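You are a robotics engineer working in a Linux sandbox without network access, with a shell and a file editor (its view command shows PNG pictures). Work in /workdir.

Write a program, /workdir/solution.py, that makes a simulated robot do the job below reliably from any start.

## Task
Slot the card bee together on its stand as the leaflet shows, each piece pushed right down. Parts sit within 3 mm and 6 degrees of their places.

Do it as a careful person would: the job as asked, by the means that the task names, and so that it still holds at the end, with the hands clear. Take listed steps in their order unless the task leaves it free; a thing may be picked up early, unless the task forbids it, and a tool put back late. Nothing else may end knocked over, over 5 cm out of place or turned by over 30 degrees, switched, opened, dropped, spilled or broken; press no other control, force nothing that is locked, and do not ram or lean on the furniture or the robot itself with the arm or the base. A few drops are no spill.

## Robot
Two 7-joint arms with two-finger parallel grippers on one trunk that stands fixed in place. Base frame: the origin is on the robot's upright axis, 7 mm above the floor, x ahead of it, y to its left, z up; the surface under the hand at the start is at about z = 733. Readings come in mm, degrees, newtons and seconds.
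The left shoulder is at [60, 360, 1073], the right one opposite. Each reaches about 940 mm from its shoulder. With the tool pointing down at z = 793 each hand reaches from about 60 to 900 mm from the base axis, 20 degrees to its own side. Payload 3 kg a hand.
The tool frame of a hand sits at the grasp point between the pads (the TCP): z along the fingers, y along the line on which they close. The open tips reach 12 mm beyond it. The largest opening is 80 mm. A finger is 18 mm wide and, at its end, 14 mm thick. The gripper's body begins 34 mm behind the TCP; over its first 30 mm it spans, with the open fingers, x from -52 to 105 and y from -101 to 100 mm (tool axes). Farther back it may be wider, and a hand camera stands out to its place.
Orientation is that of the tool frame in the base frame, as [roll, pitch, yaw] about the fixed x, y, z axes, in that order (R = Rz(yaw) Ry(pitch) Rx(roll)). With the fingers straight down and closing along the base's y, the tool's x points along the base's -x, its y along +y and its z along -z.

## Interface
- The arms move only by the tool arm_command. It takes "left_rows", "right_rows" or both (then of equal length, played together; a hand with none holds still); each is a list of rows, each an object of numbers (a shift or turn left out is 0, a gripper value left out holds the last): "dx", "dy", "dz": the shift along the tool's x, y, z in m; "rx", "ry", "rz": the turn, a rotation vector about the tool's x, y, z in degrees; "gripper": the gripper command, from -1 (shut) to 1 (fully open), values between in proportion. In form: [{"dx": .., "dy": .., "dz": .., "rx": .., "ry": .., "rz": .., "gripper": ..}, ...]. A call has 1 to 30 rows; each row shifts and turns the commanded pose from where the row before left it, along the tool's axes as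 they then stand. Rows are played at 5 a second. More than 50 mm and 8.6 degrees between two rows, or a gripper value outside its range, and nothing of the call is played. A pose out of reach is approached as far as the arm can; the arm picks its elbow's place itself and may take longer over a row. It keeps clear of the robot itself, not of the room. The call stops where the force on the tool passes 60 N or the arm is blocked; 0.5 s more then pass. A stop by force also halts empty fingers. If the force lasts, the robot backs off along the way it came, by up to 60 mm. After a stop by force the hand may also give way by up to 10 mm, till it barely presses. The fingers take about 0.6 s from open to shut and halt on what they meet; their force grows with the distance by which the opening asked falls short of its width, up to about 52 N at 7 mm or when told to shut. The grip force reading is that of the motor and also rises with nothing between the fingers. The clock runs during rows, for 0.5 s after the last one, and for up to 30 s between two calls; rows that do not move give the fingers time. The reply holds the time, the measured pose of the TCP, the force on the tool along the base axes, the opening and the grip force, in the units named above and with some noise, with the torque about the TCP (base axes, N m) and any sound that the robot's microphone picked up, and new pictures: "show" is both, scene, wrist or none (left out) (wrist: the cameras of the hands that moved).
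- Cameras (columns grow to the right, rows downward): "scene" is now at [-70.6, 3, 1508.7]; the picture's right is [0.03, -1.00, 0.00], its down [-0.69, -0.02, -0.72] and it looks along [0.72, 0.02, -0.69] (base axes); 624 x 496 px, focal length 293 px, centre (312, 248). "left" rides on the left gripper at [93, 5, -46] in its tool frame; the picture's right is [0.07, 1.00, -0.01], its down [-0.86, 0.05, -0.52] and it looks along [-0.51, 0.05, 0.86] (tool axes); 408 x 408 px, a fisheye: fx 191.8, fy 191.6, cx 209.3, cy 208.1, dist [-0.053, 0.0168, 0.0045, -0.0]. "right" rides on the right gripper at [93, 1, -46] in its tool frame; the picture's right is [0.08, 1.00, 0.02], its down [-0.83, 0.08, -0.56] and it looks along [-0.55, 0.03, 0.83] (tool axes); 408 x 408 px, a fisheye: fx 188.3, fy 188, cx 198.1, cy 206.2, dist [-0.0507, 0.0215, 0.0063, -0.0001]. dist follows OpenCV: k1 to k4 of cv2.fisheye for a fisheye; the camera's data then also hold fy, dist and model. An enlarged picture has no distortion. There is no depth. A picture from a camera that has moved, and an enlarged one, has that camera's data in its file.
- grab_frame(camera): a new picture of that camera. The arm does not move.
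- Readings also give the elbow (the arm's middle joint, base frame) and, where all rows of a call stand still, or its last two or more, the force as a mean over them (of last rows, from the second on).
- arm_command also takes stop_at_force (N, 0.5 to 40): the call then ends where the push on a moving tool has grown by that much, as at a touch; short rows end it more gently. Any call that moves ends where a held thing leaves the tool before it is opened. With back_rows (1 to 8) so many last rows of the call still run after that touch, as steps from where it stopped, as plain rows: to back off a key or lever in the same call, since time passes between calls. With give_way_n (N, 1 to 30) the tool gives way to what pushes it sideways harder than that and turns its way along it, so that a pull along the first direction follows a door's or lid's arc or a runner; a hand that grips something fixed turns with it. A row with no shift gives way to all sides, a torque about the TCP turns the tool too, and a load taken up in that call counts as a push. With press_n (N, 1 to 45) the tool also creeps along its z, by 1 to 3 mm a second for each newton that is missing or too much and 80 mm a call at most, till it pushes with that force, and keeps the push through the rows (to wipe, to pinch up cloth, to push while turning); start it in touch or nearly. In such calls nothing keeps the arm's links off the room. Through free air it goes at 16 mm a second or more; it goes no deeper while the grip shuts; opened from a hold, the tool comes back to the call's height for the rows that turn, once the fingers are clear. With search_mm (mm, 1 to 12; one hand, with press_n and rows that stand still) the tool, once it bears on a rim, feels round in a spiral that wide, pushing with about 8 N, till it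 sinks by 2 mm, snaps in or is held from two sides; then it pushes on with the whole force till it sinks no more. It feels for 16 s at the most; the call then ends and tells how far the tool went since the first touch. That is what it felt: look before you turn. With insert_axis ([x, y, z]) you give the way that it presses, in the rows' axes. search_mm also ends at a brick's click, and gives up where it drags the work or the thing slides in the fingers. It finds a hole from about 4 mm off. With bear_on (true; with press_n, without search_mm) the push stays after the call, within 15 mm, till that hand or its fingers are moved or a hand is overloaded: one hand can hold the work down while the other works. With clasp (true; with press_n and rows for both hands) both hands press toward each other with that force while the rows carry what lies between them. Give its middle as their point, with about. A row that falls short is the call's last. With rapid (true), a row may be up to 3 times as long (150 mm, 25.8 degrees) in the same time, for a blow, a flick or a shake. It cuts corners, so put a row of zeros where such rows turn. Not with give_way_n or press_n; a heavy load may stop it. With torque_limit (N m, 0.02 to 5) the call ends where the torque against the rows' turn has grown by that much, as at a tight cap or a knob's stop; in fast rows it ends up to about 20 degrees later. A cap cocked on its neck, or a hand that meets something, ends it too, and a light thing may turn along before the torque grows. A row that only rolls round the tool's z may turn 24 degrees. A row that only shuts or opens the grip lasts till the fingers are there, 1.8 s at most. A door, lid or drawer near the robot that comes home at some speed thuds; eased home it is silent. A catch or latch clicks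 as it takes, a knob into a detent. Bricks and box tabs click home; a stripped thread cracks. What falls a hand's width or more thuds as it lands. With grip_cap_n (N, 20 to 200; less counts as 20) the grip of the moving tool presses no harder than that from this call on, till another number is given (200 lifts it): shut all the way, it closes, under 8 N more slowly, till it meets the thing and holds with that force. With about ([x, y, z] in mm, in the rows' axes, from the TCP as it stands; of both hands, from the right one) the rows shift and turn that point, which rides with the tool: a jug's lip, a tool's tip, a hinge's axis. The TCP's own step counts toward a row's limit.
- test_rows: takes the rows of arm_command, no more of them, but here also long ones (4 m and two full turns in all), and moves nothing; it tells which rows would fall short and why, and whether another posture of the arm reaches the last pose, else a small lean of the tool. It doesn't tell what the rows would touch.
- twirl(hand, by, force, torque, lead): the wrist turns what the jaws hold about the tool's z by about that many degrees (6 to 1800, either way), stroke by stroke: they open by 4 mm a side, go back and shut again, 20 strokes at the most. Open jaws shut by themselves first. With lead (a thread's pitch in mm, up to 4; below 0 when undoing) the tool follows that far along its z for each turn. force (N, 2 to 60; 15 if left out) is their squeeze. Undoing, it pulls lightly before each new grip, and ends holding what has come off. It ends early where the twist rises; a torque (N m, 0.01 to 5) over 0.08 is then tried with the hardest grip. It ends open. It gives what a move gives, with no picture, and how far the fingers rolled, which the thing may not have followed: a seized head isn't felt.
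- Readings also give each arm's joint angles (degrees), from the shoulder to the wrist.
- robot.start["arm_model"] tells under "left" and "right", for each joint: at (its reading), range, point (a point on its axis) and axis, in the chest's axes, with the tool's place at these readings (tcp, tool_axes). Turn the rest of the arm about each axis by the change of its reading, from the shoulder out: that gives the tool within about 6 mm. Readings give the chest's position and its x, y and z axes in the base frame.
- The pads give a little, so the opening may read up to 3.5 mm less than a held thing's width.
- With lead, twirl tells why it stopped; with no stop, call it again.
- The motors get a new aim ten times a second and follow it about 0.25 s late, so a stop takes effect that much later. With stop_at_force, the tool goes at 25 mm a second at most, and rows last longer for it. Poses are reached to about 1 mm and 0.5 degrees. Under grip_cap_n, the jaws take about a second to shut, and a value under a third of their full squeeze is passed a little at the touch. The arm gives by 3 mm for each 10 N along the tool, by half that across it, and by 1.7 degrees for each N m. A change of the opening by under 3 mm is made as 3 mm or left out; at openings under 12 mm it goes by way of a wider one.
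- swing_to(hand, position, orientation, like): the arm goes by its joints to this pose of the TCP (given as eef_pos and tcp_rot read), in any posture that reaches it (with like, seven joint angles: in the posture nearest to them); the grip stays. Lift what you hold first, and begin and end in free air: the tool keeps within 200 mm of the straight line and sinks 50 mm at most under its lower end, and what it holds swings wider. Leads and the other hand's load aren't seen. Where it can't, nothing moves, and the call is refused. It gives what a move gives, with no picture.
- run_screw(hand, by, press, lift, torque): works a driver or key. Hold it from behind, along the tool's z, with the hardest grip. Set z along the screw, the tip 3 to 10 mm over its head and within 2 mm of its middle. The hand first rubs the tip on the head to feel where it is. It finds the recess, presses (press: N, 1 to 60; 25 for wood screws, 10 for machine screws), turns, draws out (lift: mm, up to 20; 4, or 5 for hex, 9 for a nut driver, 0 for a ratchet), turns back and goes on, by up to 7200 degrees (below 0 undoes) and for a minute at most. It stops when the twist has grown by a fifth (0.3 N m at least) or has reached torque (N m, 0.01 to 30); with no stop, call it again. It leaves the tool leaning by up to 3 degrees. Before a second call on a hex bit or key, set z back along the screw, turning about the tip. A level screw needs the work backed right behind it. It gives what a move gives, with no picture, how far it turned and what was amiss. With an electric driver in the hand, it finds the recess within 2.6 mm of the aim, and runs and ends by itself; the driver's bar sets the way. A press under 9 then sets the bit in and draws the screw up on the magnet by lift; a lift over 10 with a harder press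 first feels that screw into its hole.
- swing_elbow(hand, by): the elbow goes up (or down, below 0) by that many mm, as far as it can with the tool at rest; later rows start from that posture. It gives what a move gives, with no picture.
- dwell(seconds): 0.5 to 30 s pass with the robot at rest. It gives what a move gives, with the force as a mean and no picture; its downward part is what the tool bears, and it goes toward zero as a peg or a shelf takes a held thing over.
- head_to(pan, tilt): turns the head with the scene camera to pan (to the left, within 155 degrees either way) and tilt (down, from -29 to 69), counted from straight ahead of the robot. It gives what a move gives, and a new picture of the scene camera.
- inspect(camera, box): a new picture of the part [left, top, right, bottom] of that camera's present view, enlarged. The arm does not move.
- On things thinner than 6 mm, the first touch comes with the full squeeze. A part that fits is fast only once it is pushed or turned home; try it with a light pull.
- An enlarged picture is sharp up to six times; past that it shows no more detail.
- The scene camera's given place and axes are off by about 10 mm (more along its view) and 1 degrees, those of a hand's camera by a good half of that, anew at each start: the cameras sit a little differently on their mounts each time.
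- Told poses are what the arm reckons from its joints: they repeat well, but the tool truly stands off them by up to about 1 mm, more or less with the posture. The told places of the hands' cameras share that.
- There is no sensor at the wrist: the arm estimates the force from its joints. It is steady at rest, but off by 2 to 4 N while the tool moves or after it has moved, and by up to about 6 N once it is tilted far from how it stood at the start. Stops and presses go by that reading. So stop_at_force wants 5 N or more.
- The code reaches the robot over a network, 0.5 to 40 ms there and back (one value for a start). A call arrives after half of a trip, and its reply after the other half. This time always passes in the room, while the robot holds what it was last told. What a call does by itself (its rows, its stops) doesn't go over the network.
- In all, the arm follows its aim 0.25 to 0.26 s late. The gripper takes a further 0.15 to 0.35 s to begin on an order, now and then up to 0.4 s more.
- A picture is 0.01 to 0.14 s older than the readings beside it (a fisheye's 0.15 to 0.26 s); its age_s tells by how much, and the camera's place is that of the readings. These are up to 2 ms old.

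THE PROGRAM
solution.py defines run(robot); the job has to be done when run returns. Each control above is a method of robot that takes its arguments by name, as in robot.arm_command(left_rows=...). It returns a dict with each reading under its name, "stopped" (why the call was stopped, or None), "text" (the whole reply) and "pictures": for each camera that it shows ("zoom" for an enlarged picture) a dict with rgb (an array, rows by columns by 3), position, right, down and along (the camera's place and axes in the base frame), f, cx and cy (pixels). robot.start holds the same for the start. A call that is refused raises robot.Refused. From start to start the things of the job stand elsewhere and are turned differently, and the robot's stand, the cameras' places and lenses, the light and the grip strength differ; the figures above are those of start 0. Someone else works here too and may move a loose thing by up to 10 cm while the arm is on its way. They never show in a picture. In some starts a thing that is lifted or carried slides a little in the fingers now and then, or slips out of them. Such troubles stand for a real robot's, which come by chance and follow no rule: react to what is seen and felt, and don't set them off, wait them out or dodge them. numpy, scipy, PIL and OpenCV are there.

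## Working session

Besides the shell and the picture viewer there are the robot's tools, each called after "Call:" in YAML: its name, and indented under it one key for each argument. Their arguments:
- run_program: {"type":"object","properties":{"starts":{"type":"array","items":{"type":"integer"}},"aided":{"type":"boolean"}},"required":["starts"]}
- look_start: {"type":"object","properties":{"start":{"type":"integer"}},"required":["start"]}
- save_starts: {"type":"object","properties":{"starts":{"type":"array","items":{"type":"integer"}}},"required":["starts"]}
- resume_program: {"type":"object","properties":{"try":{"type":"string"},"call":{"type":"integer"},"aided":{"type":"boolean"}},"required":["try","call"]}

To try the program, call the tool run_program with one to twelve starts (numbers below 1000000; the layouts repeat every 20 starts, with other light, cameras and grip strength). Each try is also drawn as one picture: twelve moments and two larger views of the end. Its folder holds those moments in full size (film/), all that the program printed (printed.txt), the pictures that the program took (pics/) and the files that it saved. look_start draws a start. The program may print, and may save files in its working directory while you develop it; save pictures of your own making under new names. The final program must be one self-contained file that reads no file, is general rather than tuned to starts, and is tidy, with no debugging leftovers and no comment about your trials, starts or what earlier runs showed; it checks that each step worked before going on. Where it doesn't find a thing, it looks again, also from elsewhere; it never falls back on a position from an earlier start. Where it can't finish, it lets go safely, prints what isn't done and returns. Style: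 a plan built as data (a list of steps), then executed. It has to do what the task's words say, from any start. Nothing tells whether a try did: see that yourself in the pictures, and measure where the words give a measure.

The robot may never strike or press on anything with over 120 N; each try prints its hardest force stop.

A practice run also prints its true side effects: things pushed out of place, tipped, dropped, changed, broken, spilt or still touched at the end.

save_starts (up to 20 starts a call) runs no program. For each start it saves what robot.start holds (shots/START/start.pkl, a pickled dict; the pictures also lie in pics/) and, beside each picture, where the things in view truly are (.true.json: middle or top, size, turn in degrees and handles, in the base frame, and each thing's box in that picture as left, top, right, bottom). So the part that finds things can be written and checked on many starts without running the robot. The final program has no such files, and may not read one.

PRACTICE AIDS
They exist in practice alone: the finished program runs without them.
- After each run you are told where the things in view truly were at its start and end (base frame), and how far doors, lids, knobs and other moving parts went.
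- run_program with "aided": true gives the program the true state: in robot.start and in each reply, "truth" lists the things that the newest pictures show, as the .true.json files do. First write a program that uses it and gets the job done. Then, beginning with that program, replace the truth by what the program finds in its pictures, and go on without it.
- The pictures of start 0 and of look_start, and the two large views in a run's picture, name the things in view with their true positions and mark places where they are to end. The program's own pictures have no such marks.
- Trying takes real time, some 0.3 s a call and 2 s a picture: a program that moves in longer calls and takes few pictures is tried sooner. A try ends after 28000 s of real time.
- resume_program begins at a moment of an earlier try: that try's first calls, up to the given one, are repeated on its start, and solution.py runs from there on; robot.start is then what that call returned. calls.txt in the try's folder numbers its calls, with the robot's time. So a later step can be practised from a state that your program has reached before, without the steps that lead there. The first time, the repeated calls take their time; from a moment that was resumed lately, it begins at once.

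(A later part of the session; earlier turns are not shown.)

```bash
cd /workdir && cat src/d_scene.py
```

```text
# ---------------------------------------------------------------------------- keeping track of the work

ON_TABLE = np.array([1, 1, 0, 0, 0, 0.5])
IN_PLANE = np.array([1, 0, 1, 0, 1.5, 0])
ANYHOW = np.array([1, 1, 1, 2.5, 2.5, 2.5])
PLAY = np.array([0.4, 0.4, 0.4, 1.0, 1.0, 2.0])
ARM_ERROR = np.array([0.7, 0.7, 0.7, 0, 0, 0])
MOUNT_ERROR = np.array([4, 4, 6, 0.4, 0.4, 0.4])
SEEN, SURE = 0.5, 0.7


def table_poses(xs, ys, headings):
    x, y, heading = np.array(list(itertools.product(xs, ys, headings)), float).T
    return poses_from(np.c_[x, y, np.zeros((len(x), 3)), heading])


def scatter(pose, ranges, count):
    """Poses spread evenly round a pose, by up to so much along and about its axes."""
    return pose @ poses_from(np.random.default_rng(1).uniform(-1, 1, (count, 6)) * ranges)


class Workshop:
    """The robot's cameras and its picture of where everything is."""

    def __init__(self, robot):
        self.robot = robot
        self.arm, self.helper = self.arms = Arm(robot, "left"), Arm(robot, "right")
        self.cameras = {owner: Camera() for owner in (*self.arms, None)}
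        self.scene_lens = robot.start["pictures"]["scene"]
        self.size = Size()
        self.table = Frame(local=shift(z=738))
        self.slab = Part(SLAB, parent=self.table)
        self.rack, self.stand = (Part(shape, self.size, self.table) for shape in (RACK, STAND))
        self.pieces = [Part(shape, self.size, self.rack) for shape, *_ in STOCK]
        self.things = []
        self.swerves = itertools.cycle((0, 25, -25, 12, -12))

    def with_things(self, parts):
        return self.things + [part for part in parts if part not in self.things]

    def others(self, part):
        return [thing for thing in self.things if not thing.rides_on(part)]

    def riders(self, part):
        return [thing for thing in self.things if thing.rides_on(part)]

    @property
    def held(self):
        return next((piece for piece in self.pieces if piece.parent is self.arm.tool), None)

    # -- looking

    def look(self, arm, target, radius):
        """An enlarged picture of what lies within `radius` of the target; without an arm, from the head."""
        lens = arm.lens if arm else self.scene_lens
        pose = (arm.tool.pose @ arm.camera_in_tool if arm else camera_pose(lens)) @ self.cameras[arm].mount.local
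        local = moved(np.linalg.inv(pose), target)
        extent = np.array(lens["rgb"].shape[1::-1])
        half = extent * np.clip(lens["f"] * np.arctan(radius / norm(local)) / extent[1], 1 / 12, 0.3)
        centre = np.clip(pixels_of(lens, local), half, extent - half)
        box = np.rint(np.r_[centre - half, centre + half]).astype(int).tolist()
        picture = self.robot.inspect(camera=arm.name if arm else "scene", box=box)["pictures"]["zoom"]
        hands = [part for one in self.arms for part in one.parts if one is not arm or part.shape is FINGER]
        spots = (self.table.pose @ table_poses(range(250, 850, 10), range(-600, 800, 10), [0]))[:, :3, 3]
        return View(picture, self.cameras[arm], hands, self.things, spots[self.inland(spots) > 10])

    def travel(self, arm, pose):
        """Takes a hand to a pose, over the top of everything."""
        height = max(self.table.place[2] + 225, min(arm.tool.place[2], pose[2, 3]))
        arm.go(*(shift(z=height - end[2, 3]) @ end for end in (arm.tool.pose, pose) if end[2, 3] < height - 3), pose)

    def park(self, arm):
        pose = pointing_down((440, 540 * arm.side, 1000), 180)
        if np.abs(step_between(arm.tool.pose, pose)).max() > 10:
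            self.travel(arm, pose)

    def lookout(self, arm, target, heading, distance, slope=1.4):
        """The tool pose from which the hand's camera looks down on the target from `heading`."""
        eye = target + distance * unit(towards(heading) + slope * UP)
        return pointing_down(eye, heading) @ shift(*-arm.camera_in_tool[:3, 3])

    def look_from(self, arm, target, heading, distance, radius):
        self.travel(arm, self.lookout(arm, target, heading, distance))
        arm.play([{}])
        return self.look(arm, target, radius)

    def look_round(self, target, radius):
        """Views of a place from the head, and from two sides by the nearer hand."""
        arm = self.helper if self.held else min(self.arms, key=lambda arm: arm.distance_to(target))
        headings = [heading for heading in range(60, 301, 10) if arm.reaches(self.lookout(arm, target, heading, 320))]
        views, middle = [self.look(None, target, radius)], 180 + next(self.swerves)
        for wish in (middle + 40 * arm.side, middle - 40 * arm.side)[:len(headings)]:
            views.append(self.look_from(arm, target, min(headings, key=lambda one: abs(one - wish)), 320, radius))
        self.park(arm)
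        return views

    # -- fitting

    def fit(self, parts, views, free, reach, tries=200):
        fit(list(itertools.product(parts, views)), free, self.with_things(parts), reach, tries)

    def belief(self, part, views):
        """From 0 to 1: how well the views bear out the part's edges and colours."""
        things = self.with_things([part])
        return agreement(part, views, things) * min(1.0, colour_share(part, views, things) / 0.75)

    def try_poses(self, part, views, poses, spread, tries=400):
        """Fits the part from each pose and keeps the best result; returns the belief in it."""
        results = []
        for pose in poses:
            part.put(pose, part.parent)
            self.fit([part], views, {part: np.multiply(spread, 0.6)}, 1.5 * max(spread[:3]), tries)
            results.append((self.belief(part, views), part.local))
        belief, part.local = max(results, key=lambda result: result[0])
        return belief

    def find(self, part, views, guesses, spread, count=3):
        """Puts the part at the pose near the guesses that the views bear out best; returns the belief in it."""
        evidence = [Evidence(view, self.others(part)) for view in views]
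        return self.try_poses(part, views, search(part, evidence, guesses, spread, count), spread)

    def find_turn(self, piece, views, spread):
        """Tries a disc every way round in its plane, since only its slots and its flat tell."""
        angles = range(0, 360, 15) if piece.shape in (LARGE_DISC, YELLOW_DISC, SMALL_DISC) else (0, -12, 12)
        self.try_poses(piece, views, [piece.pose @ turn("y", angle) for angle in angles], spread + (0, 0, 0, 0, 5, 0), 40)
        return self.try_poses(piece, views, [piece.pose], spread)

    # -- the first survey

    def sight_pads(self, arm):
        """Learns how a hand's camera sits from its pictures of the finger pads."""
        sights = []
        for opening, aims in ((12, [0]), (80, [-45, 45])):
            arm.grip(opening)
            arm.play([{}])
            pads = [Part(PAD, local=finger.pose) for finger in arm.parts[:2]]
            for aim in aims:
                view = self.look(arm, moved(arm.tool.pose, (4, aim, 0)), 27)
                view.hands = pads
                sights += [(pad, view) for pad in pads]
        for share in (1.0, 0.3):
            fit(sights, {self.cameras[arm].mount: share * MOUNT_ERROR}, [], 12 * share, 3000)
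        return sights

    def spot_rack_and_stand(self):
        """Finds both roughly, in one wide picture of the table."""
        view = self.look(None, moved(self.table.pose, (620, -40, 0)), 480)
        for part, headings in ((self.rack, range(-140, -39, 10)), (self.stand, range(-170, 0, 20))):
            guesses = self.table.pose @ table_poses(range(420, 880, 15), range(-520, 520, 15), headings)
            part.put(search(part, [Evidence(view, self.things)], guesses, 10 * ON_TABLE, 1)[0], self.table)
            if colour_share(part, [view], self.things) < 0.4:
                raise Trouble(f"the {part.shape.name} was not found")
            self.things.append(part)
        if self.stand.pose[1, 0] > 0:  # the stand is the same from both ends; the tail goes right, as in the leaflet
            self.stand.local = self.stand.local @ turn("z", 180)
        return view

    def measure_stand(self, views):
        """Fits the stand, and with it the table's height and the size of the kit."""
        guesses = scatter(self.stand.pose, (50, 40, 16, 0, 0, 15), 20000)
        evidence = [Evidence(view, []) for view in views]
        pose = search(self.stand, evidence, guesses, (4, 4, 4, 0, 0, 3), 1)[0]
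        self.table.local = shift(z=pose[2, 3])
        self.stand.put(pose, self.table)
        for share in (1.0, 0.3):
            self.fit([self.stand], views, {self.stand: 3 * share * ON_TABLE, self.table: (0, 0, 4 * share, 0, 0, 0),
                                           self.size: 0.05 * share, **{view.stance: 2 * ARM_ERROR for view in views}},
                     12 * share, 2000)
        if self.belief(self.stand, views) < SEEN:
            raise Trouble("the stand was not found")

    def align_scene_camera(self, wide, views, spotted):
        """Learns how the scene camera sits from the rack and the stand, which the hands have measured."""
        mount = self.cameras[None].mount
        error = (self.rack.place + self.stand.place) / 2 - spotted
        mount.local = mount.local @ shift(*error @ wide.pose[:3, :3])
        self.fit([self.rack, self.stand], [wide], {mount: (6, 6, 25, 0, 0, 1.2)}, 30, 3000)
        self.fit([self.rack, self.stand], views, {mount: (10, 10, 10, 0.6, 0.6, 0.6)}, 10, 300)

    def find_stock(self, views):
        """Finds each piece in or beside its holder."""
        for piece, (shape, x, y, _, across) in zip(self.pieces, STOCK):
            foot = shape.skin[shape.skin[:, 2] < shape.low[2] + 1].mean(axis=0)
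            stood = self.rack.pose @ shift(*np.multiply((x, y, 8), self.size.value)) @ turn("z", 90 * across)
            guesses = scatter(stood, (18, 20, 0, 4, 0, 25), 3000) @ shift(*-foot * self.size.value)
            if self.find(piece, views, guesses, (2.5, 2.5, 0.5, 2, 1, 4), 2) > 0.3:
                self.things.append(piece)

    def find_table_edge(self, view, ends, inward, slides, turns=(0,)):
        """Slides the table's outline till the line between `ends` lies where the top first gives way."""
        steps = np.array([[*np.multiply(inward, slide), 0, 0, angle] for slide in slides for angle in turns])
        poses, line = self.slab.pose @ poses_from(steps), np.linspace(*ends, 40)
        inner, outer = (swept(poses, line + np.multiply(inward, offset)) for offset in (3, -3))
        seen = view.shows(outer.reshape(-1, 3), self.things + view.hands).reshape(len(poses), -1)
        inner, outer = view.pixels(inner), view.pixels(outer)
        change = norm(np.log((sample(view.image, inner) + 1) / (sample(view.image, outer) + 1)))
        merit = (np.minimum(change, 0.12) * seen * (view.colour_at(TABLE, inner) > 0.2)).sum(1) / (seen.sum(1) + 4)
        plain = merit > 0.75 * merit.max()
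        depth = steps[:, :3] @ inward
        self.slab.put(poses[np.argmax(merit * (depth > depth[plain].max() - 6))], self.table)

    def find_table(self, front_view, side_view):
        self.slab.local = np.eye(4)
        self.find_table_edge(front_view, ((0, -250, 0), (0, 250, 0)), (1, 0, 0), range(150, 480, 2),
                             np.arange(-15, 15, 0.25))
        self.find_table_edge(side_view, ((20, 0, 0), (600, 0, 0)), (0, -1, 0), range(-1000, -400, 2))

    def survey(self):
        """Finds the table, the rack, the stand and the pieces, and learns how the cameras sit."""
        left, right = self.arms
        self.things, self.size.value, swerve = [], 1.0, next(self.swerves)
        self.cameras = {owner: Camera() for owner in self.cameras}
        self.slab.local = shift(390, 600)
        for arm in self.arms:
            self.park(arm)
        self.scene_lens = self.robot.head_to(pan=0, tilt=48)["pictures"]["scene"]
        wide = self.spot_rack_and_stand()
        spotted = (self.rack.place + self.stand.place) / 2
        rack_aim, stand_aim = self.rack.place + 30 * UP, self.stand.place + 15 * UP
        scene_views = [self.look(None, rack_aim, 170), self.look(None, stand_aim, 100)]
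        table_views = [self.look(None, moved(self.table.pose, aim), 260) for aim in ((320, 0, 0), (560, 720, 0))]
        pad_sights = self.sight_pads(left) + self.sight_pads(right)
        rack_views = [self.look_from(left, rack_aim, 145 + swerve / 2, 350, 210)]
        self.park(left)
        rack_views.append(self.look_from(right, rack_aim, 220 + swerve / 2, 350, 210))
        stand_views = [self.look_from(right, stand_aim, heading + swerve, 310, 115) for heading in (170, 255)]

        self.measure_stand(stand_views)
        self.find(self.rack, rack_views, scatter(self.rack.pose, (50, 50, 0, 0, 0, 8), 3000), 6 * ON_TABLE, 1)
        self.fit([self.rack], rack_views, {self.rack: 2 * ON_TABLE, self.size: 0.01,
                                           **{view.stance: 2 * ARM_ERROR for view in rack_views}}, 6, 500)
        self.align_scene_camera(wide, scene_views, spotted)
        rack_views.append(scene_views[0])
        self.find_stock(rack_views)
        stock = self.things[2:]
        hand_views = rack_views[:2] + stand_views
        for view in hand_views:
            view.stance.local = np.eye(4)
        fit(pad_sights + list(itertools.product([self.rack, self.stand], hand_views + scene_views))
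            + list(itertools.product(stock, rack_views)),
            {self.rack: ON_TABLE, self.stand: ON_TABLE, self.table: (0, 0, 2, 0, 0, 0), self.size: 0.01,
             **{camera.mount: MOUNT_ERROR / 2 for camera in self.cameras.values()},
             **{view.stance: ARM_ERROR for view in hand_views}, **{piece: (1, 1, 1, 1, 0.5, 1) for piece in stock}},
            self.things, 4, 1)
        self.find_table(*table_views)
        DEBUG('survey', [round(self.belief(t, rack_views), 2) for t in self.things], views=table_views, extra=[self.slab])
        sights = [(self.rack, view) for view in rack_views] + [(self.stand, view) for view in stand_views + scene_views[1:]]
        if min(self.belief(part, [view]) for part, view in sights) < 0.45:
            raise Trouble("the views of the rack and the stand do not agree")
        self.things = [thing for thing in self.things if thing not in stock or self.belief(thing, rack_views) > SEEN]

    # -- finding things again

    def lose(self, piece):
        piece.put(piece.pose, self.table)
        self.things.remove(piece)

    def refind(self, base):
        """Finds the rack or the stand again, and checks which pieces are still in place on it."""
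        riders, radius = self.riders(base), norm(base.shape.high) + 35
        view = self.look(None, base.place + 30 * UP, radius + 110)
        self.fit(riders, [view], {base: 4 * ON_TABLE}, 12, 600)
        if self.belief(base, [view]) < SURE:
            guesses = scatter(base.pose, (140, 140, 0, 0, 0, 60), 20000)
            poses = search(base, [Evidence(view, self.others(base))], guesses, 8 * ON_TABLE, 2)
            self.try_poses(base, [view], [base.pose, *poses], 8 * ON_TABLE)
        views = self.look_round(base.place + 40 * UP, radius)
        self.fit(riders, views, {base: 3 * ON_TABLE, **{view.stance: 2 * ARM_ERROR for view in views}}, 8, 600)
        if self.belief(base, views) < SEEN:
            raise Trouble(f"the {base.shape.name} was not found again")
        pieces = [piece for piece in riders if piece is not base]
        if pieces:
            self.fit(pieces, views, {piece: PLAY for piece in pieces}, 2, 1)
        for piece in pieces:
            if self.belief(piece, views) < SURE and self.riders(piece) == [piece]:
                self.fit([piece], views, {piece: 3 * PLAY}, 6, 400)
        DEBUG('refind', base.shape.name, base.place, [round(self.belief(t, views), 2) for t in riders], views=views)
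        for piece in [piece for piece in pieces if self.belief(piece, views) < (0.4 if base is self.stand else 0.62)]:
            self.lose(piece)
        return views

    def whereabouts(self, piece):
        """Poses that a fallen piece may have: flat anywhere, or anyhow on and about the rack and the stand."""
        flat = self.table.pose @ table_poses(range(200, 1000, 14), range(-700, 900, 14), range(0, 360, 72))
        flat = flat[self.inland(flat[:, :3, 3]) > 0] @ shift(z=CARD / 2)
        guesses = [flat[::2] @ turn("x", 90), flat[1::2] @ turn("x", -90), flat[::2] @ shift(z=28),
                   scatter(self.rack.pose @ shift(z=25), (180, 160, 18, 150, 150, 150), 20000),
                   scatter(self.stand.pose @ shift(z=75), (125, 80, 70, 150, 150, 150), 25000)]
        return np.vstack(guesses) @ shift(*-piece.shape.middle * self.size.value)

    def lay_flat(self, piece):
        """Puts the model of a piece flat on the table."""
        level = about(piece.middle, turn_onto(piece.upper_normal, UP))
        piece.put(shift(z=self.table.place[2] + CARD / 2 - piece.middle[2]) @ level @ piece.pose, self.table)

    def seek(self, piece, views):
        """Looks for a lost piece: by its colour in the views given, then closely at the likeliest places."""
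        centre = piece.shape.middle * self.size.value
        evidence = [Evidence(view, self.others(piece)) for view in views]
        guesses = self.whereabouts(piece)
        for _ in range(2):
            rough = search(piece, evidence, guesses, 6 * ANYHOW, 3)
            place = moved(rough[0], centre)
            close = self.look_round(place, norm(piece.shape.high - piece.shape.low) / 2 + 55)
            self.fit(self.things, close, {view.stance: 2 * ARM_ERROR for view in close}, 5)
            near = scatter(shift(*place), (25, 25, 25, 150, 150, 150), 30000) @ shift(*-centre)
            self.find(piece, close, np.vstack([rough, near]), 4 * ANYHOW, 5)
            belief = self.find_turn(piece, close, 2 * ANYHOW)
            DEBUG('seek', piece.shape.name, place, piece.middle, piece.upper_normal.round(2).tolist(), belief, views=close, extra=[piece])
            if belief > 0.6:
                piece.put(piece.pose, self.table if self.off_rack(piece.middle) else self.rack)
                if piece.skin[:, 2].max() < self.table.place[2] + 7.5:
                    self.lay_flat(piece)
                self.things.append(piece)
                return
            guesses = guesses[norm(swept(guesses, centre[None])[:, 0] - place) > 70]

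    def take_stock(self):
        """Finds everything again, since a mishap may have moved any of it."""
        for arm in self.arms:
            self.park(arm)
        views = self.refind(self.stand)
        if self.held:
            return
        self.arm.grip(80)
        views += self.refind(self.rack)
        for piece in self.pieces:
            if piece.parent is self.table and piece in self.things:
                self.lose(piece)
        lost = [piece for piece in self.pieces if piece not in self.things]
        if lost:
            views += [self.look(None, moved(self.table.pose, (560, y, 0)), 340) for y in (400, -250)]
            views.append(self.look(self.arm, moved(self.table.pose, (480, 580, 0)), 400))
        for piece in lost:
            self.seek(piece, views)

    # -- room to move

    def clearance(self, points, poses, things, enough=12.0):
        """For each pose, the least distance from the things to the points when these are carried there."""
        least, points = np.full(len(poses), float(enough)), swept(poses, points)
        for thing in things:
            local = thing.inside(points)
            near = ((local > thing.shape.low - enough) & (local < thing.shape.high + enough)).all(axis=-1)
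            np.minimum.at(least, np.nonzero(near)[0], thing.shape.distance(local[near]) * thing.size.value)
        return least

    def hand_clearance(self, poses, opening, things):
        first, second, palm = hand_parts(np.eye(4), opening)
        return np.minimum(self.clearance(np.vstack([first.skin, second.skin])[::2], poses, things),
                          self.clearance(palm.skin, poses, things + [self.slab], 16) - 4)

    def way_through(self, stops, load, things, toll, room):
        """The cheapest clear way from the first tool pose to the last by way of some others, or None.

        `load` holds points that go with the tool, `toll` prices the places that they pass, and
        `room` tells for each distance from the start how far they have to keep from the things."""
        stops = [stops[0], *filter(self.arm.reaches, stops[1:-1]), stops[-1]]

        def is_clear(poses):
            needed = room(norm((np.array(poses) - stops[0])[:, :3, 3]))
            return ((self.clearance(load, poses, things) > needed)
                    & (self.hand_clearance(poses, CARD, things) > np.maximum(needed, 0)))

        spots = swept(stops, load).mean(axis=1)
        turns = np.array([self.arm.wrist_turn(pose) for pose in stops])
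        lines = np.linspace(spots[:, None], spots[None], 12)
        costs = 20 + norm(spots[:, None] - spots) * toll(lines).mean(axis=0) + np.abs(turns[:, None] - turns) / 4
        costs[:, ~is_clear(stops)] = 0
        passed = set()
        for _ in range(120):
            before = dijkstra(costs, indices=0, return_predecessors=True)[1]
            way = [len(stops) - 1]
            while way[0] > 0:
                way.insert(0, before[way[0]])
            if way[0] < 0:
                return None
            for first, last in itertools.pairwise(way):
                if (first, last) in passed or is_clear(self.arm.poses_between(stops[first], stops[last], 7, 4)).all():
                    passed.add((first, last))
                else:
                    costs[first, last] = 0
                    break
            else:
                return [stops[index] for index in way]
        return None

    def off_rack(self, points):
        """How far outside the rack's board the points lie, seen from above."""
        return norm(np.maximum(np.abs(self.rack.inside(points)[..., :2]) - BOARD.high[:2], 0)) * self.size.value

    def off_bee(self, points):
        """How far outside the room taken by the stand and the bee the points lie, seen from above."""
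        return norm(np.maximum(np.abs(self.stand.inside(points)[..., :2]) - (103, 45), 0)) * self.size.value

    def inland(self, points):
        """How far inside the table's front and left edges the points lie."""
        return (self.slab.inside(points)[..., :2] * (1, -1)).min(axis=-1)
```

```bash
cd /workdir && cat src/e_handling.py
```

```text
# ---------------------------------------------------------------------------- handling the pieces

# Where the finger tips go on each kind of piece: to hold it, beside its middle line and above the end
# of its slot; to slide it when it lies, on a spot of its face and so far apart.
Grip = namedtuple("Grip", "beside above spot spread")
GRIPS = {BODY: Grip((-12,), 10, (-18, 0, -12), 36), LARGE_DISC: Grip((0,), 28.5, (0, 0, -6), 24),
         YELLOW_DISC: Grip((-15, 15), 18, (0, 0, -7), 20), SMALL_DISC: Grip((-14, 14), 13, (0, 0, -7), 14),
         FEELERS: Grip((-17, 17), 31, (0, 0, 9), 0), WING: Grip((0,), 50, (0, 0, 26), 14)}
PICK_OPENING, RELEASE_OPENING, WIDE_OPENING = 12.0, 7.5, 24.0
SKEW = 20.0


class Handler(Workshop):
    """Gets a piece into the fingers, however it stands or lies, and carries it."""

    def holding(self):
        return 0.8 < self.arm.opening < 4.4

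    # -- a piece that stands

    def holds_on(self, piece, leans=(0, -25, 25, -50, 50)):
        """The ways to hold a piece for slotting it in, as tool poses in its frame."""
        grip = GRIPS[piece.shape]
        return [shift(*np.multiply((x, 0, grip.above), self.size.value)) @ turn("y", lean) @ pointing_down(TIP * UP, flip)
                for x in grip.beside for lean in leans for flip in (0, 180)]

    def merit_of(self, piece, pose, opening):
        """How well the hand gets to this pose at the piece; minus infinity if it does not."""
        if hand_tilt(pose) > 55 or not self.arm.reaches(pose):
            return -np.inf
        room = self.hand_clearance([pose @ shift(z=-back) for back in (0, 12, 30, 60)], opening, self.others(piece)).min()
        if room < 0:
            return -np.inf
        return (min(room, 3) - hand_tilt(pose) / 6 - abs(self.arm.wrist_turn(pose)) / 200
                - self.arm.distance_to(pose[:3, 3]) / 100)

    def best_hold(self, piece, seats):
        """The hold that suits both where the piece stands and one of the seats, or None."""
        if piece.upper_normal[2] > 0.5:
            return None
        options = []
        for hold in self.holds_on(piece):
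            merit = self.merit_of(piece, piece.pose @ hold, PICK_OPENING - 2)
            if merit > -np.inf:
                options.append((merit + max(self.merit_of(piece, seat @ hold, RELEASE_OPENING) for seat in seats), hold))
        merit, hold = max(options, key=lambda option: option[0], default=(-np.inf, None))
        return hold if merit > -np.inf else None

    def look_aslant(self, piece, pose):
        """A view of the piece's face from beside and above a tool pose at it."""
        sides = [shift(z=100) @ pose @ shift(y=side) for side in (-90, 90)]
        aside = min(sides, key=lambda side: self.arm.distance_to(side[:3, 3]) - 5 * side[2, 3])
        if norm((self.arm.tool.pose - pose)[:2, 3]) < 30:
            self.arm.go(shift(z=100) @ pose, aside)
        else:
            self.travel(self.arm, aside)
        return self.look(self.arm, piece.middle, 110)

    def take(self, piece, hold, opening=PICK_OPENING):
        """Grips a standing piece by its faces, well centred so that nothing is jolted."""
        arm, name = self.arm, piece.shape.name
        arm.grip(opening)
        views = [self.look_aslant(piece, piece.pose @ hold)]
        before = piece.pose  # DEBUG
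        base = next(base for base in (self.rack, self.stand, piece) if piece.rides_on(base))
        self.fit(self.riders(base), views, {base: 2.5 * ON_TABLE}, 8, 400)
        self.fit([piece], views, {piece: (1, 1, 0.5, 2, 1, 2)}, 5, 400)
        if self.belief(piece, views) < 0.6:
            DEBUG('take0', name, step_between(before, piece.pose), self.belief(piece, views), views=views)
            raise Trouble(f"the {name} is not where it was")
        arm.go(piece.pose @ hold @ shift(z=-70), piece.pose @ hold @ shift(z=-34), pace=25)
        arm.settle(piece.pose @ hold @ shift(z=-32), (1, 0.6, 3))
        views.append(self.look(arm, piece.middle + 10 * UP, 55))
        middle = piece.pose  # DEBUG
        self.fit([piece], views, {piece: (0.5, 1, 0.5, 1, 0.5, 1.5), views[0].stance: ARM_ERROR}, 4, 600)
        DEBUG('take', name, step_between(before, middle), step_between(middle, piece.pose), views[0].stance.place, [round(self.belief(piece, [v]), 2) for v in views], round(hand_tilt(piece.pose @ hold)), views=views)
        if self.belief(piece, views[1:]) < SEEN:
            raise Trouble(f"the {name} is not where it was")
        if not arm.move(piece.pose @ hold @ shift(z=-26), piece.pose @ hold, pace=5, stop_at_force=8):
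            raise Trouble(f"the fingers met something at the {name}")
        arm.settle(piece.pose @ hold, (1.0, 0.25, 1.0))
        self.close_on(piece)

    def close_on(self, piece):
        arm, opening = self.arm, self.arm.opening
        arm.grip(0, grip_cap_n=60)
        if not self.holding():
            DEBUG('grip', arm.opening)
            arm.grip(opening)
            raise Trouble(f"the {piece.shape.name} is not alone between the fingers")
        piece.put(piece.pose, arm.tool)
        normal = piece.local[:3, 1]
        piece.local = turn_onto(normal, (0, np.sign(normal[1]), 0)) @ piece.local
        piece.local[1, 3] = 0

    def carry(self, piece, end):
        """Takes the held piece to the tool pose `end`: clear of everything, low and over bare table where it can."""
        arm = self.arm
        arm.rise(22, pace=6)
        start = arm.tool.pose
        places = [start[:3, 3]]
        for heading in hand_heading(start) + np.arange(0, 360, 45):
            line = start[:3, 3] + np.outer(np.arange(10, 400, 10), towards(heading))
            places.append(line[np.argmax(np.minimum(self.off_rack(line), self.off_bee(line)) > 45)])
        places += [self.rack.outside((BOARD.high + 50) * (x, y, 0)) for x in (-1, 1) for y in (-1, 1)]
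        beside = [self.stand.outside(towards(heading) * (195, 125, 0)) for heading in range(0, 360, 45)]
        lifts = [shift(*place[:2] - start[:2, 3], lift) @ start for place in places for lift in (0, 25, 50, 85)]
        turned = [shift(*place[:2] - end[:2, 3], height - end[2, 3]) @ end for place in places[1:] + beside
                  for height in (start[2, 3], start[2, 3] + 85, end[2, 3])]

        def toll(spots):
            return (1 + (spots[..., 2] - self.table.place[2]) / 50 + 9 * (self.inland(spots) < 90)
                    + 8 * (np.minimum(self.off_rack(spots), self.off_bee(spots)) < 25))

        way = self.way_through(lifts + turned + [end], moved(np.linalg.inv(start), piece.skin[::2]),
                               self.others(piece) + [self.slab] + self.helper.parts[:3], toll,
                               lambda distance: np.minimum(1.5 + distance / 20, 7))
        DEBUG('route', way and [(pose[:3, 3] - self.table.place).round().tolist() for pose in way])
        if way is None:
            high = self.table.place[2] + 260
            way = [start, *(shift(z=high - pose[2, 3]) @ pose for pose in (start, end)), end]
        arm.go(*way[1:], pace=22, twist=6)

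    # -- a piece that lies

    def drag(self, arm, part, press, waypoints, opening, force, pace):
        """Presses the finger tips on a part and slides it along."""
        arm.grip(opening)
        self.travel(arm, press @ shift(z=-100))
        arm.go(press @ shift(z=-20), pace=20)
        arm.move(press @ shift(z=-1), pace=3, stop_at_force=8)
        arm.play([{}] * 3, press_n=10)
        start = arm.tool.pose
        for waypoint in waypoints:
            if not arm.move(shift(z=arm.tool.place[2] - waypoint[2, 3]) @ waypoint, pace=pace, twist=pace / 3,
                            press_n=force):
                break
        DEBUG('drag', part.shape.name, step_between(press, start), step_between(waypoints[-1], arm.tool.pose), arm.force)
        swing = about(start[:3, 3], turn("z", hand_heading(arm.tool.pose) - hand_heading(start)))
        part.put(shift(*(arm.tool.pose - start)[:2, 3]) @ swing @ part.pose, self.table)
        arm.rise(9, pace=1.5)
        arm.go(arm.tool.pose @ shift(z=-90), pace=20)

    def slide_to_corner(self, piece):
        """Slides a lying piece to the free corner of the table."""
        arm, things = self.arm, self.others(piece)
        faces = piece.shape.faces
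        spots = piece.outside(faces.points[faces.normals @ piece.pose[2, :3] > 0])
        spots = spots[np.argsort(norm(spots - piece.middle))][:90:9]
        goal = self.slab.outside((140, -140, CARD + TIP))
        lanes = [self.slab.outside((x, y, CARD + TIP)) for x in (70, 130, 200) for y in range(-1250, -200, 170)]
        for spot, heading in itertools.product(spots, (180, 150, 210, 120, 240, 90, 60, 30, 0)):
            press = pointing_down(spot + (TIP + 12 * norm(piece.upper_normal[:2])) * UP, heading)
            if not arm.reaches(press) or self.hand_clearance([press], 0, things)[0] < 1:
                continue
            stops = [shift(*length * towards(way)) @ press for way in range(0, 360, 30) for length in (80, 170)]
            stops += [pointing_down(place, turned) for place in lanes for turned in (120, 180, 225)]
            way = self.way_through([press, *stops, pointing_down(goal, 180)], moved(np.linalg.inv(press), piece.skin[::2]),
                                   things, lambda spots: 1 + 2 * (self.inland(spots) < 90) + 50 * (self.inland(spots) < 45),
                                   lambda distance: np.clip(distance / 20 - 9, -2.5, 6))
            if way:
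                DEBUG('slide', heading, [(pose[:3, 3] - self.table.place).round().tolist() for pose in way])
                self.drag(arm, piece, press, way[1:], 0, force=10, pace=12)
                self.lay_flat(piece)
                return True
        return False

    def sight_lying(self, piece):
        """Measures a piece that lies on the table under the hand."""
        view = self.look(self.arm, piece.middle, norm(piece.shape.high - piece.shape.low) / 2 + 45)
        before = piece.pose  # DEBUG
        if self.try_poses(piece, [view], [piece.pose], 4 * IN_PLANE) < 0.85:
            self.find(piece, [view], scatter(piece.pose, (40, 0, 40, 0, 180, 0), 10000), 4 * IN_PLANE)
            self.find_turn(piece, [view], 2 * IN_PLANE)
        DEBUG('lying', step_between(before, piece.pose), self.belief(piece, [view]), views=[view], extra=[self.slab])
        if self.belief(piece, [view]) < 0.6:
            raise Trouble(f"the {piece.shape.name} did not slide along")
        return view

    def brink_grip(self, piece):
        """The level tool pose for taking a piece at the front or the left edge, and that edge."""
        margin = max(piece.shape.high[0], -piece.shape.low[0]) + 35
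        options = []
        for inward, along, heading in (((1, 0, 0), (0, -1, 0), -SKEW), ((0, -1, 0), (1, 0, 0), SKEW - 90)):
            spot = np.multiply(along, margin) + CARD / 2 * UP
            pose = self.slab.pose @ pointing_down(spot, heading - 90) @ turn("x", 90) @ shift(z=-TIP - 6.5)
            edge = (np.multiply(along, margin - 25), np.multiply(along, margin + 110)), inward
            options.append((abs(self.arm.distance_to(pose[:3, 3]) - 400), pose, edge))
        for _, pose, edge in sorted(options, key=lambda option: option[0]):
            if self.arm.could_follow([one @ shift(z=-45) for one in self.raising(pose, 70)[::-1]] + [pose]):
                return np.linalg.inv(self.slab.pose) @ pose, edge
        raise Trouble("the table's edge is out of reach")

    @staticmethod
    def raising(pose, length):
        """Tool poses that raise a lying piece like a lid, about a line `length` ahead of the level hand."""
        ahead, hinge = pose[:3, 2], moved(pose, (0, 0, length))
        axis = unit(np.cross(UP, ahead))
        return [shift(*(60 * ahead + 10 * UP) * angle / 90) @ about(hinge, poses_from([0, 0, 0, *angle * axis])) @ pose
                for angle in range(0, 91, 18)]

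    def take_at_brink(self, piece):
        """Slides a lying piece till its top juts over the table's edge, and takes it there by its faces."""
        arm, grip = self.arm, GRIPS[piece.shape]
        self.sight_lying(piece)
        level, (ends, inward) = self.brink_grip(piece)
        view = self.look_from(arm, self.slab.outside(np.mean(ends, axis=0)), 180 if inward[1] else 90, 280, 150)
        before = self.slab.pose  # DEBUG
        self.find_table_edge(view, ends, inward, np.arange(-40, 40, 1.0), np.arange(-2, 2.1, 0.5))
        self.fit([self.slab], [view], {self.slab: 2 * ON_TABLE}, 5)
        DEBUG('edge', inward, step_between(before, self.slab.pose), views=[view], extra=[self.slab])
        holds = [hold for hold in self.holds_on(piece, [0]) if (piece.pose @ hold)[2, 1] * level[2, 1] > 0]
        hold = max(holds, key=lambda hold: self.inland(moved(self.slab.pose @ level @ np.linalg.inv(hold), piece.shape.middle)))
        for _ in range(6):
            goal = self.slab.pose @ level
            miss = step_between(goal, piece.pose @ hold)
            DEBUG('miss', miss)
            if (np.abs(miss) < (4, 2, 2.5, 3, 6, 3)).all():
                break
            aim = (goal @ shift(z=45) if abs(miss[4]) > 15 or norm(miss[:3]) > 70 else goal) @ np.linalg.inv(hold)
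            spot, heading = np.multiply(grip.spot, self.size.value), heading_of(piece.pose[:, 2])
            swing = wrapped(heading_of(aim[:, 2]) - heading)
            slides = [[pointing_down(moved(pose, spot) + (TIP + CARD / 2) * UP, heading + flip + turned)
                       for pose, turned in ((piece.pose, 0), (aim, share * swing))] for share in (1, 0.5) for flip in (0, 180)]
            press, end = next(slide for slide in slides + slides[-1:] if all(abs(arm.wrist_turn(one)) < 140 for one in slide) or slide is slides[-1])
            self.drag(arm, piece, press, [end], grip.spread, force=10, pace=12 if norm(miss[:3]) > 70 else 5)
            self.fit([self.slab], [self.sight_lying(piece)], {self.slab: ON_TABLE}, 3)
        else:
            raise Trouble(f"the {piece.shape.name} could not be slid to the edge")
        pose = shift(z=1) @ piece.pose @ hold
        arc = self.raising(pose, hold[2, 3] - piece.shape.low[2] * self.size.value)
        arm.grip(WIDE_OPENING)
        self.travel(arm, arc[-1] @ shift(z=-45))
        arm.go(*(one @ shift(z=-45) for one in arc[::-1]), twist=6)
        arm.settle(pose @ shift(z=-40), (1, 1, 2))
        arm.move(pose, pace=5, stop_at_force=10)
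        self.close_on(piece)
        arm.go(*(shift(z=4) @ one for one in arc), pace=12, twist=6)

    # -- a piece that leans or is lodged

    def pinches_on(self, piece):
        """Ways to pinch whatever part of a piece is uppermost, as tool poses."""
        normal, skin = piece.upper_normal, piece.skin
        level = unit(np.cross(normal, UP))
        plane = np.eye(4)
        plane[:3] = np.c_[level, normal, np.cross(level, normal), piece.middle]
        slant = 90 - angle_between(normal, UP)
        for lean, across in itertools.product((0, -25, 25), (0, -10, 10, -20, 20, -40, 40)):
            lane = plane @ turn("y", lean) @ shift(x=across)
            points = moved(np.linalg.inv(lane), skin)
            top = points[np.abs(points[:, 0]) < 3, 2].max(initial=-999)
            if (piece.distance(moved(lane, [(x, 0, top - 7) for x in (-3, 0, 3)])) < 0).sum() >= 2:
                for mismatch, flip in itertools.product({min(slant, limit) for limit in (0, 15, 30)}, (0, 180)):
                    yield lane @ shift(z=top - 6) @ turn("x", -mismatch) @ pointing_down((TIP - 7) * UP, flip)

    def fish_out(self, piece):
        """Pinches a piece that cannot be used as it stands, and lays it on the bare table."""
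        options = [(self.merit_of(piece, pose, 18) - norm((pose[:3, 3] - piece.middle)[:2]) / 30, pose)
                   for pose in self.pinches_on(piece)]
        merit, pose = max(options, key=lambda option: option[0], default=(-np.inf, None))
        if merit == -np.inf:
            return False
        self.take(piece, np.linalg.inv(piece.pose) @ pose, 18)
        self.lay_down(piece)
        return True

    def lay_down(self, piece):
        """Lays the held piece on the free corner of the table, tipping it away from the edges."""
        arm = self.arm
        pose = self.slab.pose @ pointing_down((160, -160, 0), 225) @ turn("x", -25)
        lowest = moved(pose @ piece.local, piece.shape.skin * self.size.value)[:, 2].min()
        pose = shift(z=max(self.table.place[2] - lowest + 2, 25)) @ pose
        self.carry(piece, shift(z=20) @ pose)
        arm.move(pose, pace=4, stop_at_force=8)
        arm.grip(70)
        self.lose(piece)
        arm.rise(60, pace=15)

    def fetch(self, piece, seats):
        """Gets the piece into the fingers so that it can be put into one of the seats."""
        for _ in range(3):
            if piece not in self.things:
                raise Trouble(f"the {piece.shape.name} was not found")
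            hold = self.best_hold(piece, seats)
            if hold is not None:
                return self.take(piece, hold)
            self.park(self.helper)
            if piece.upper_normal[2] > 0.8 and self.slide_to_corner(piece):
                return self.take_at_brink(piece)
            if not self.fish_out(piece):
                break
            self.take_stock()
        raise Trouble(f"there is no room for the fingers at the {piece.shape.name}")
```

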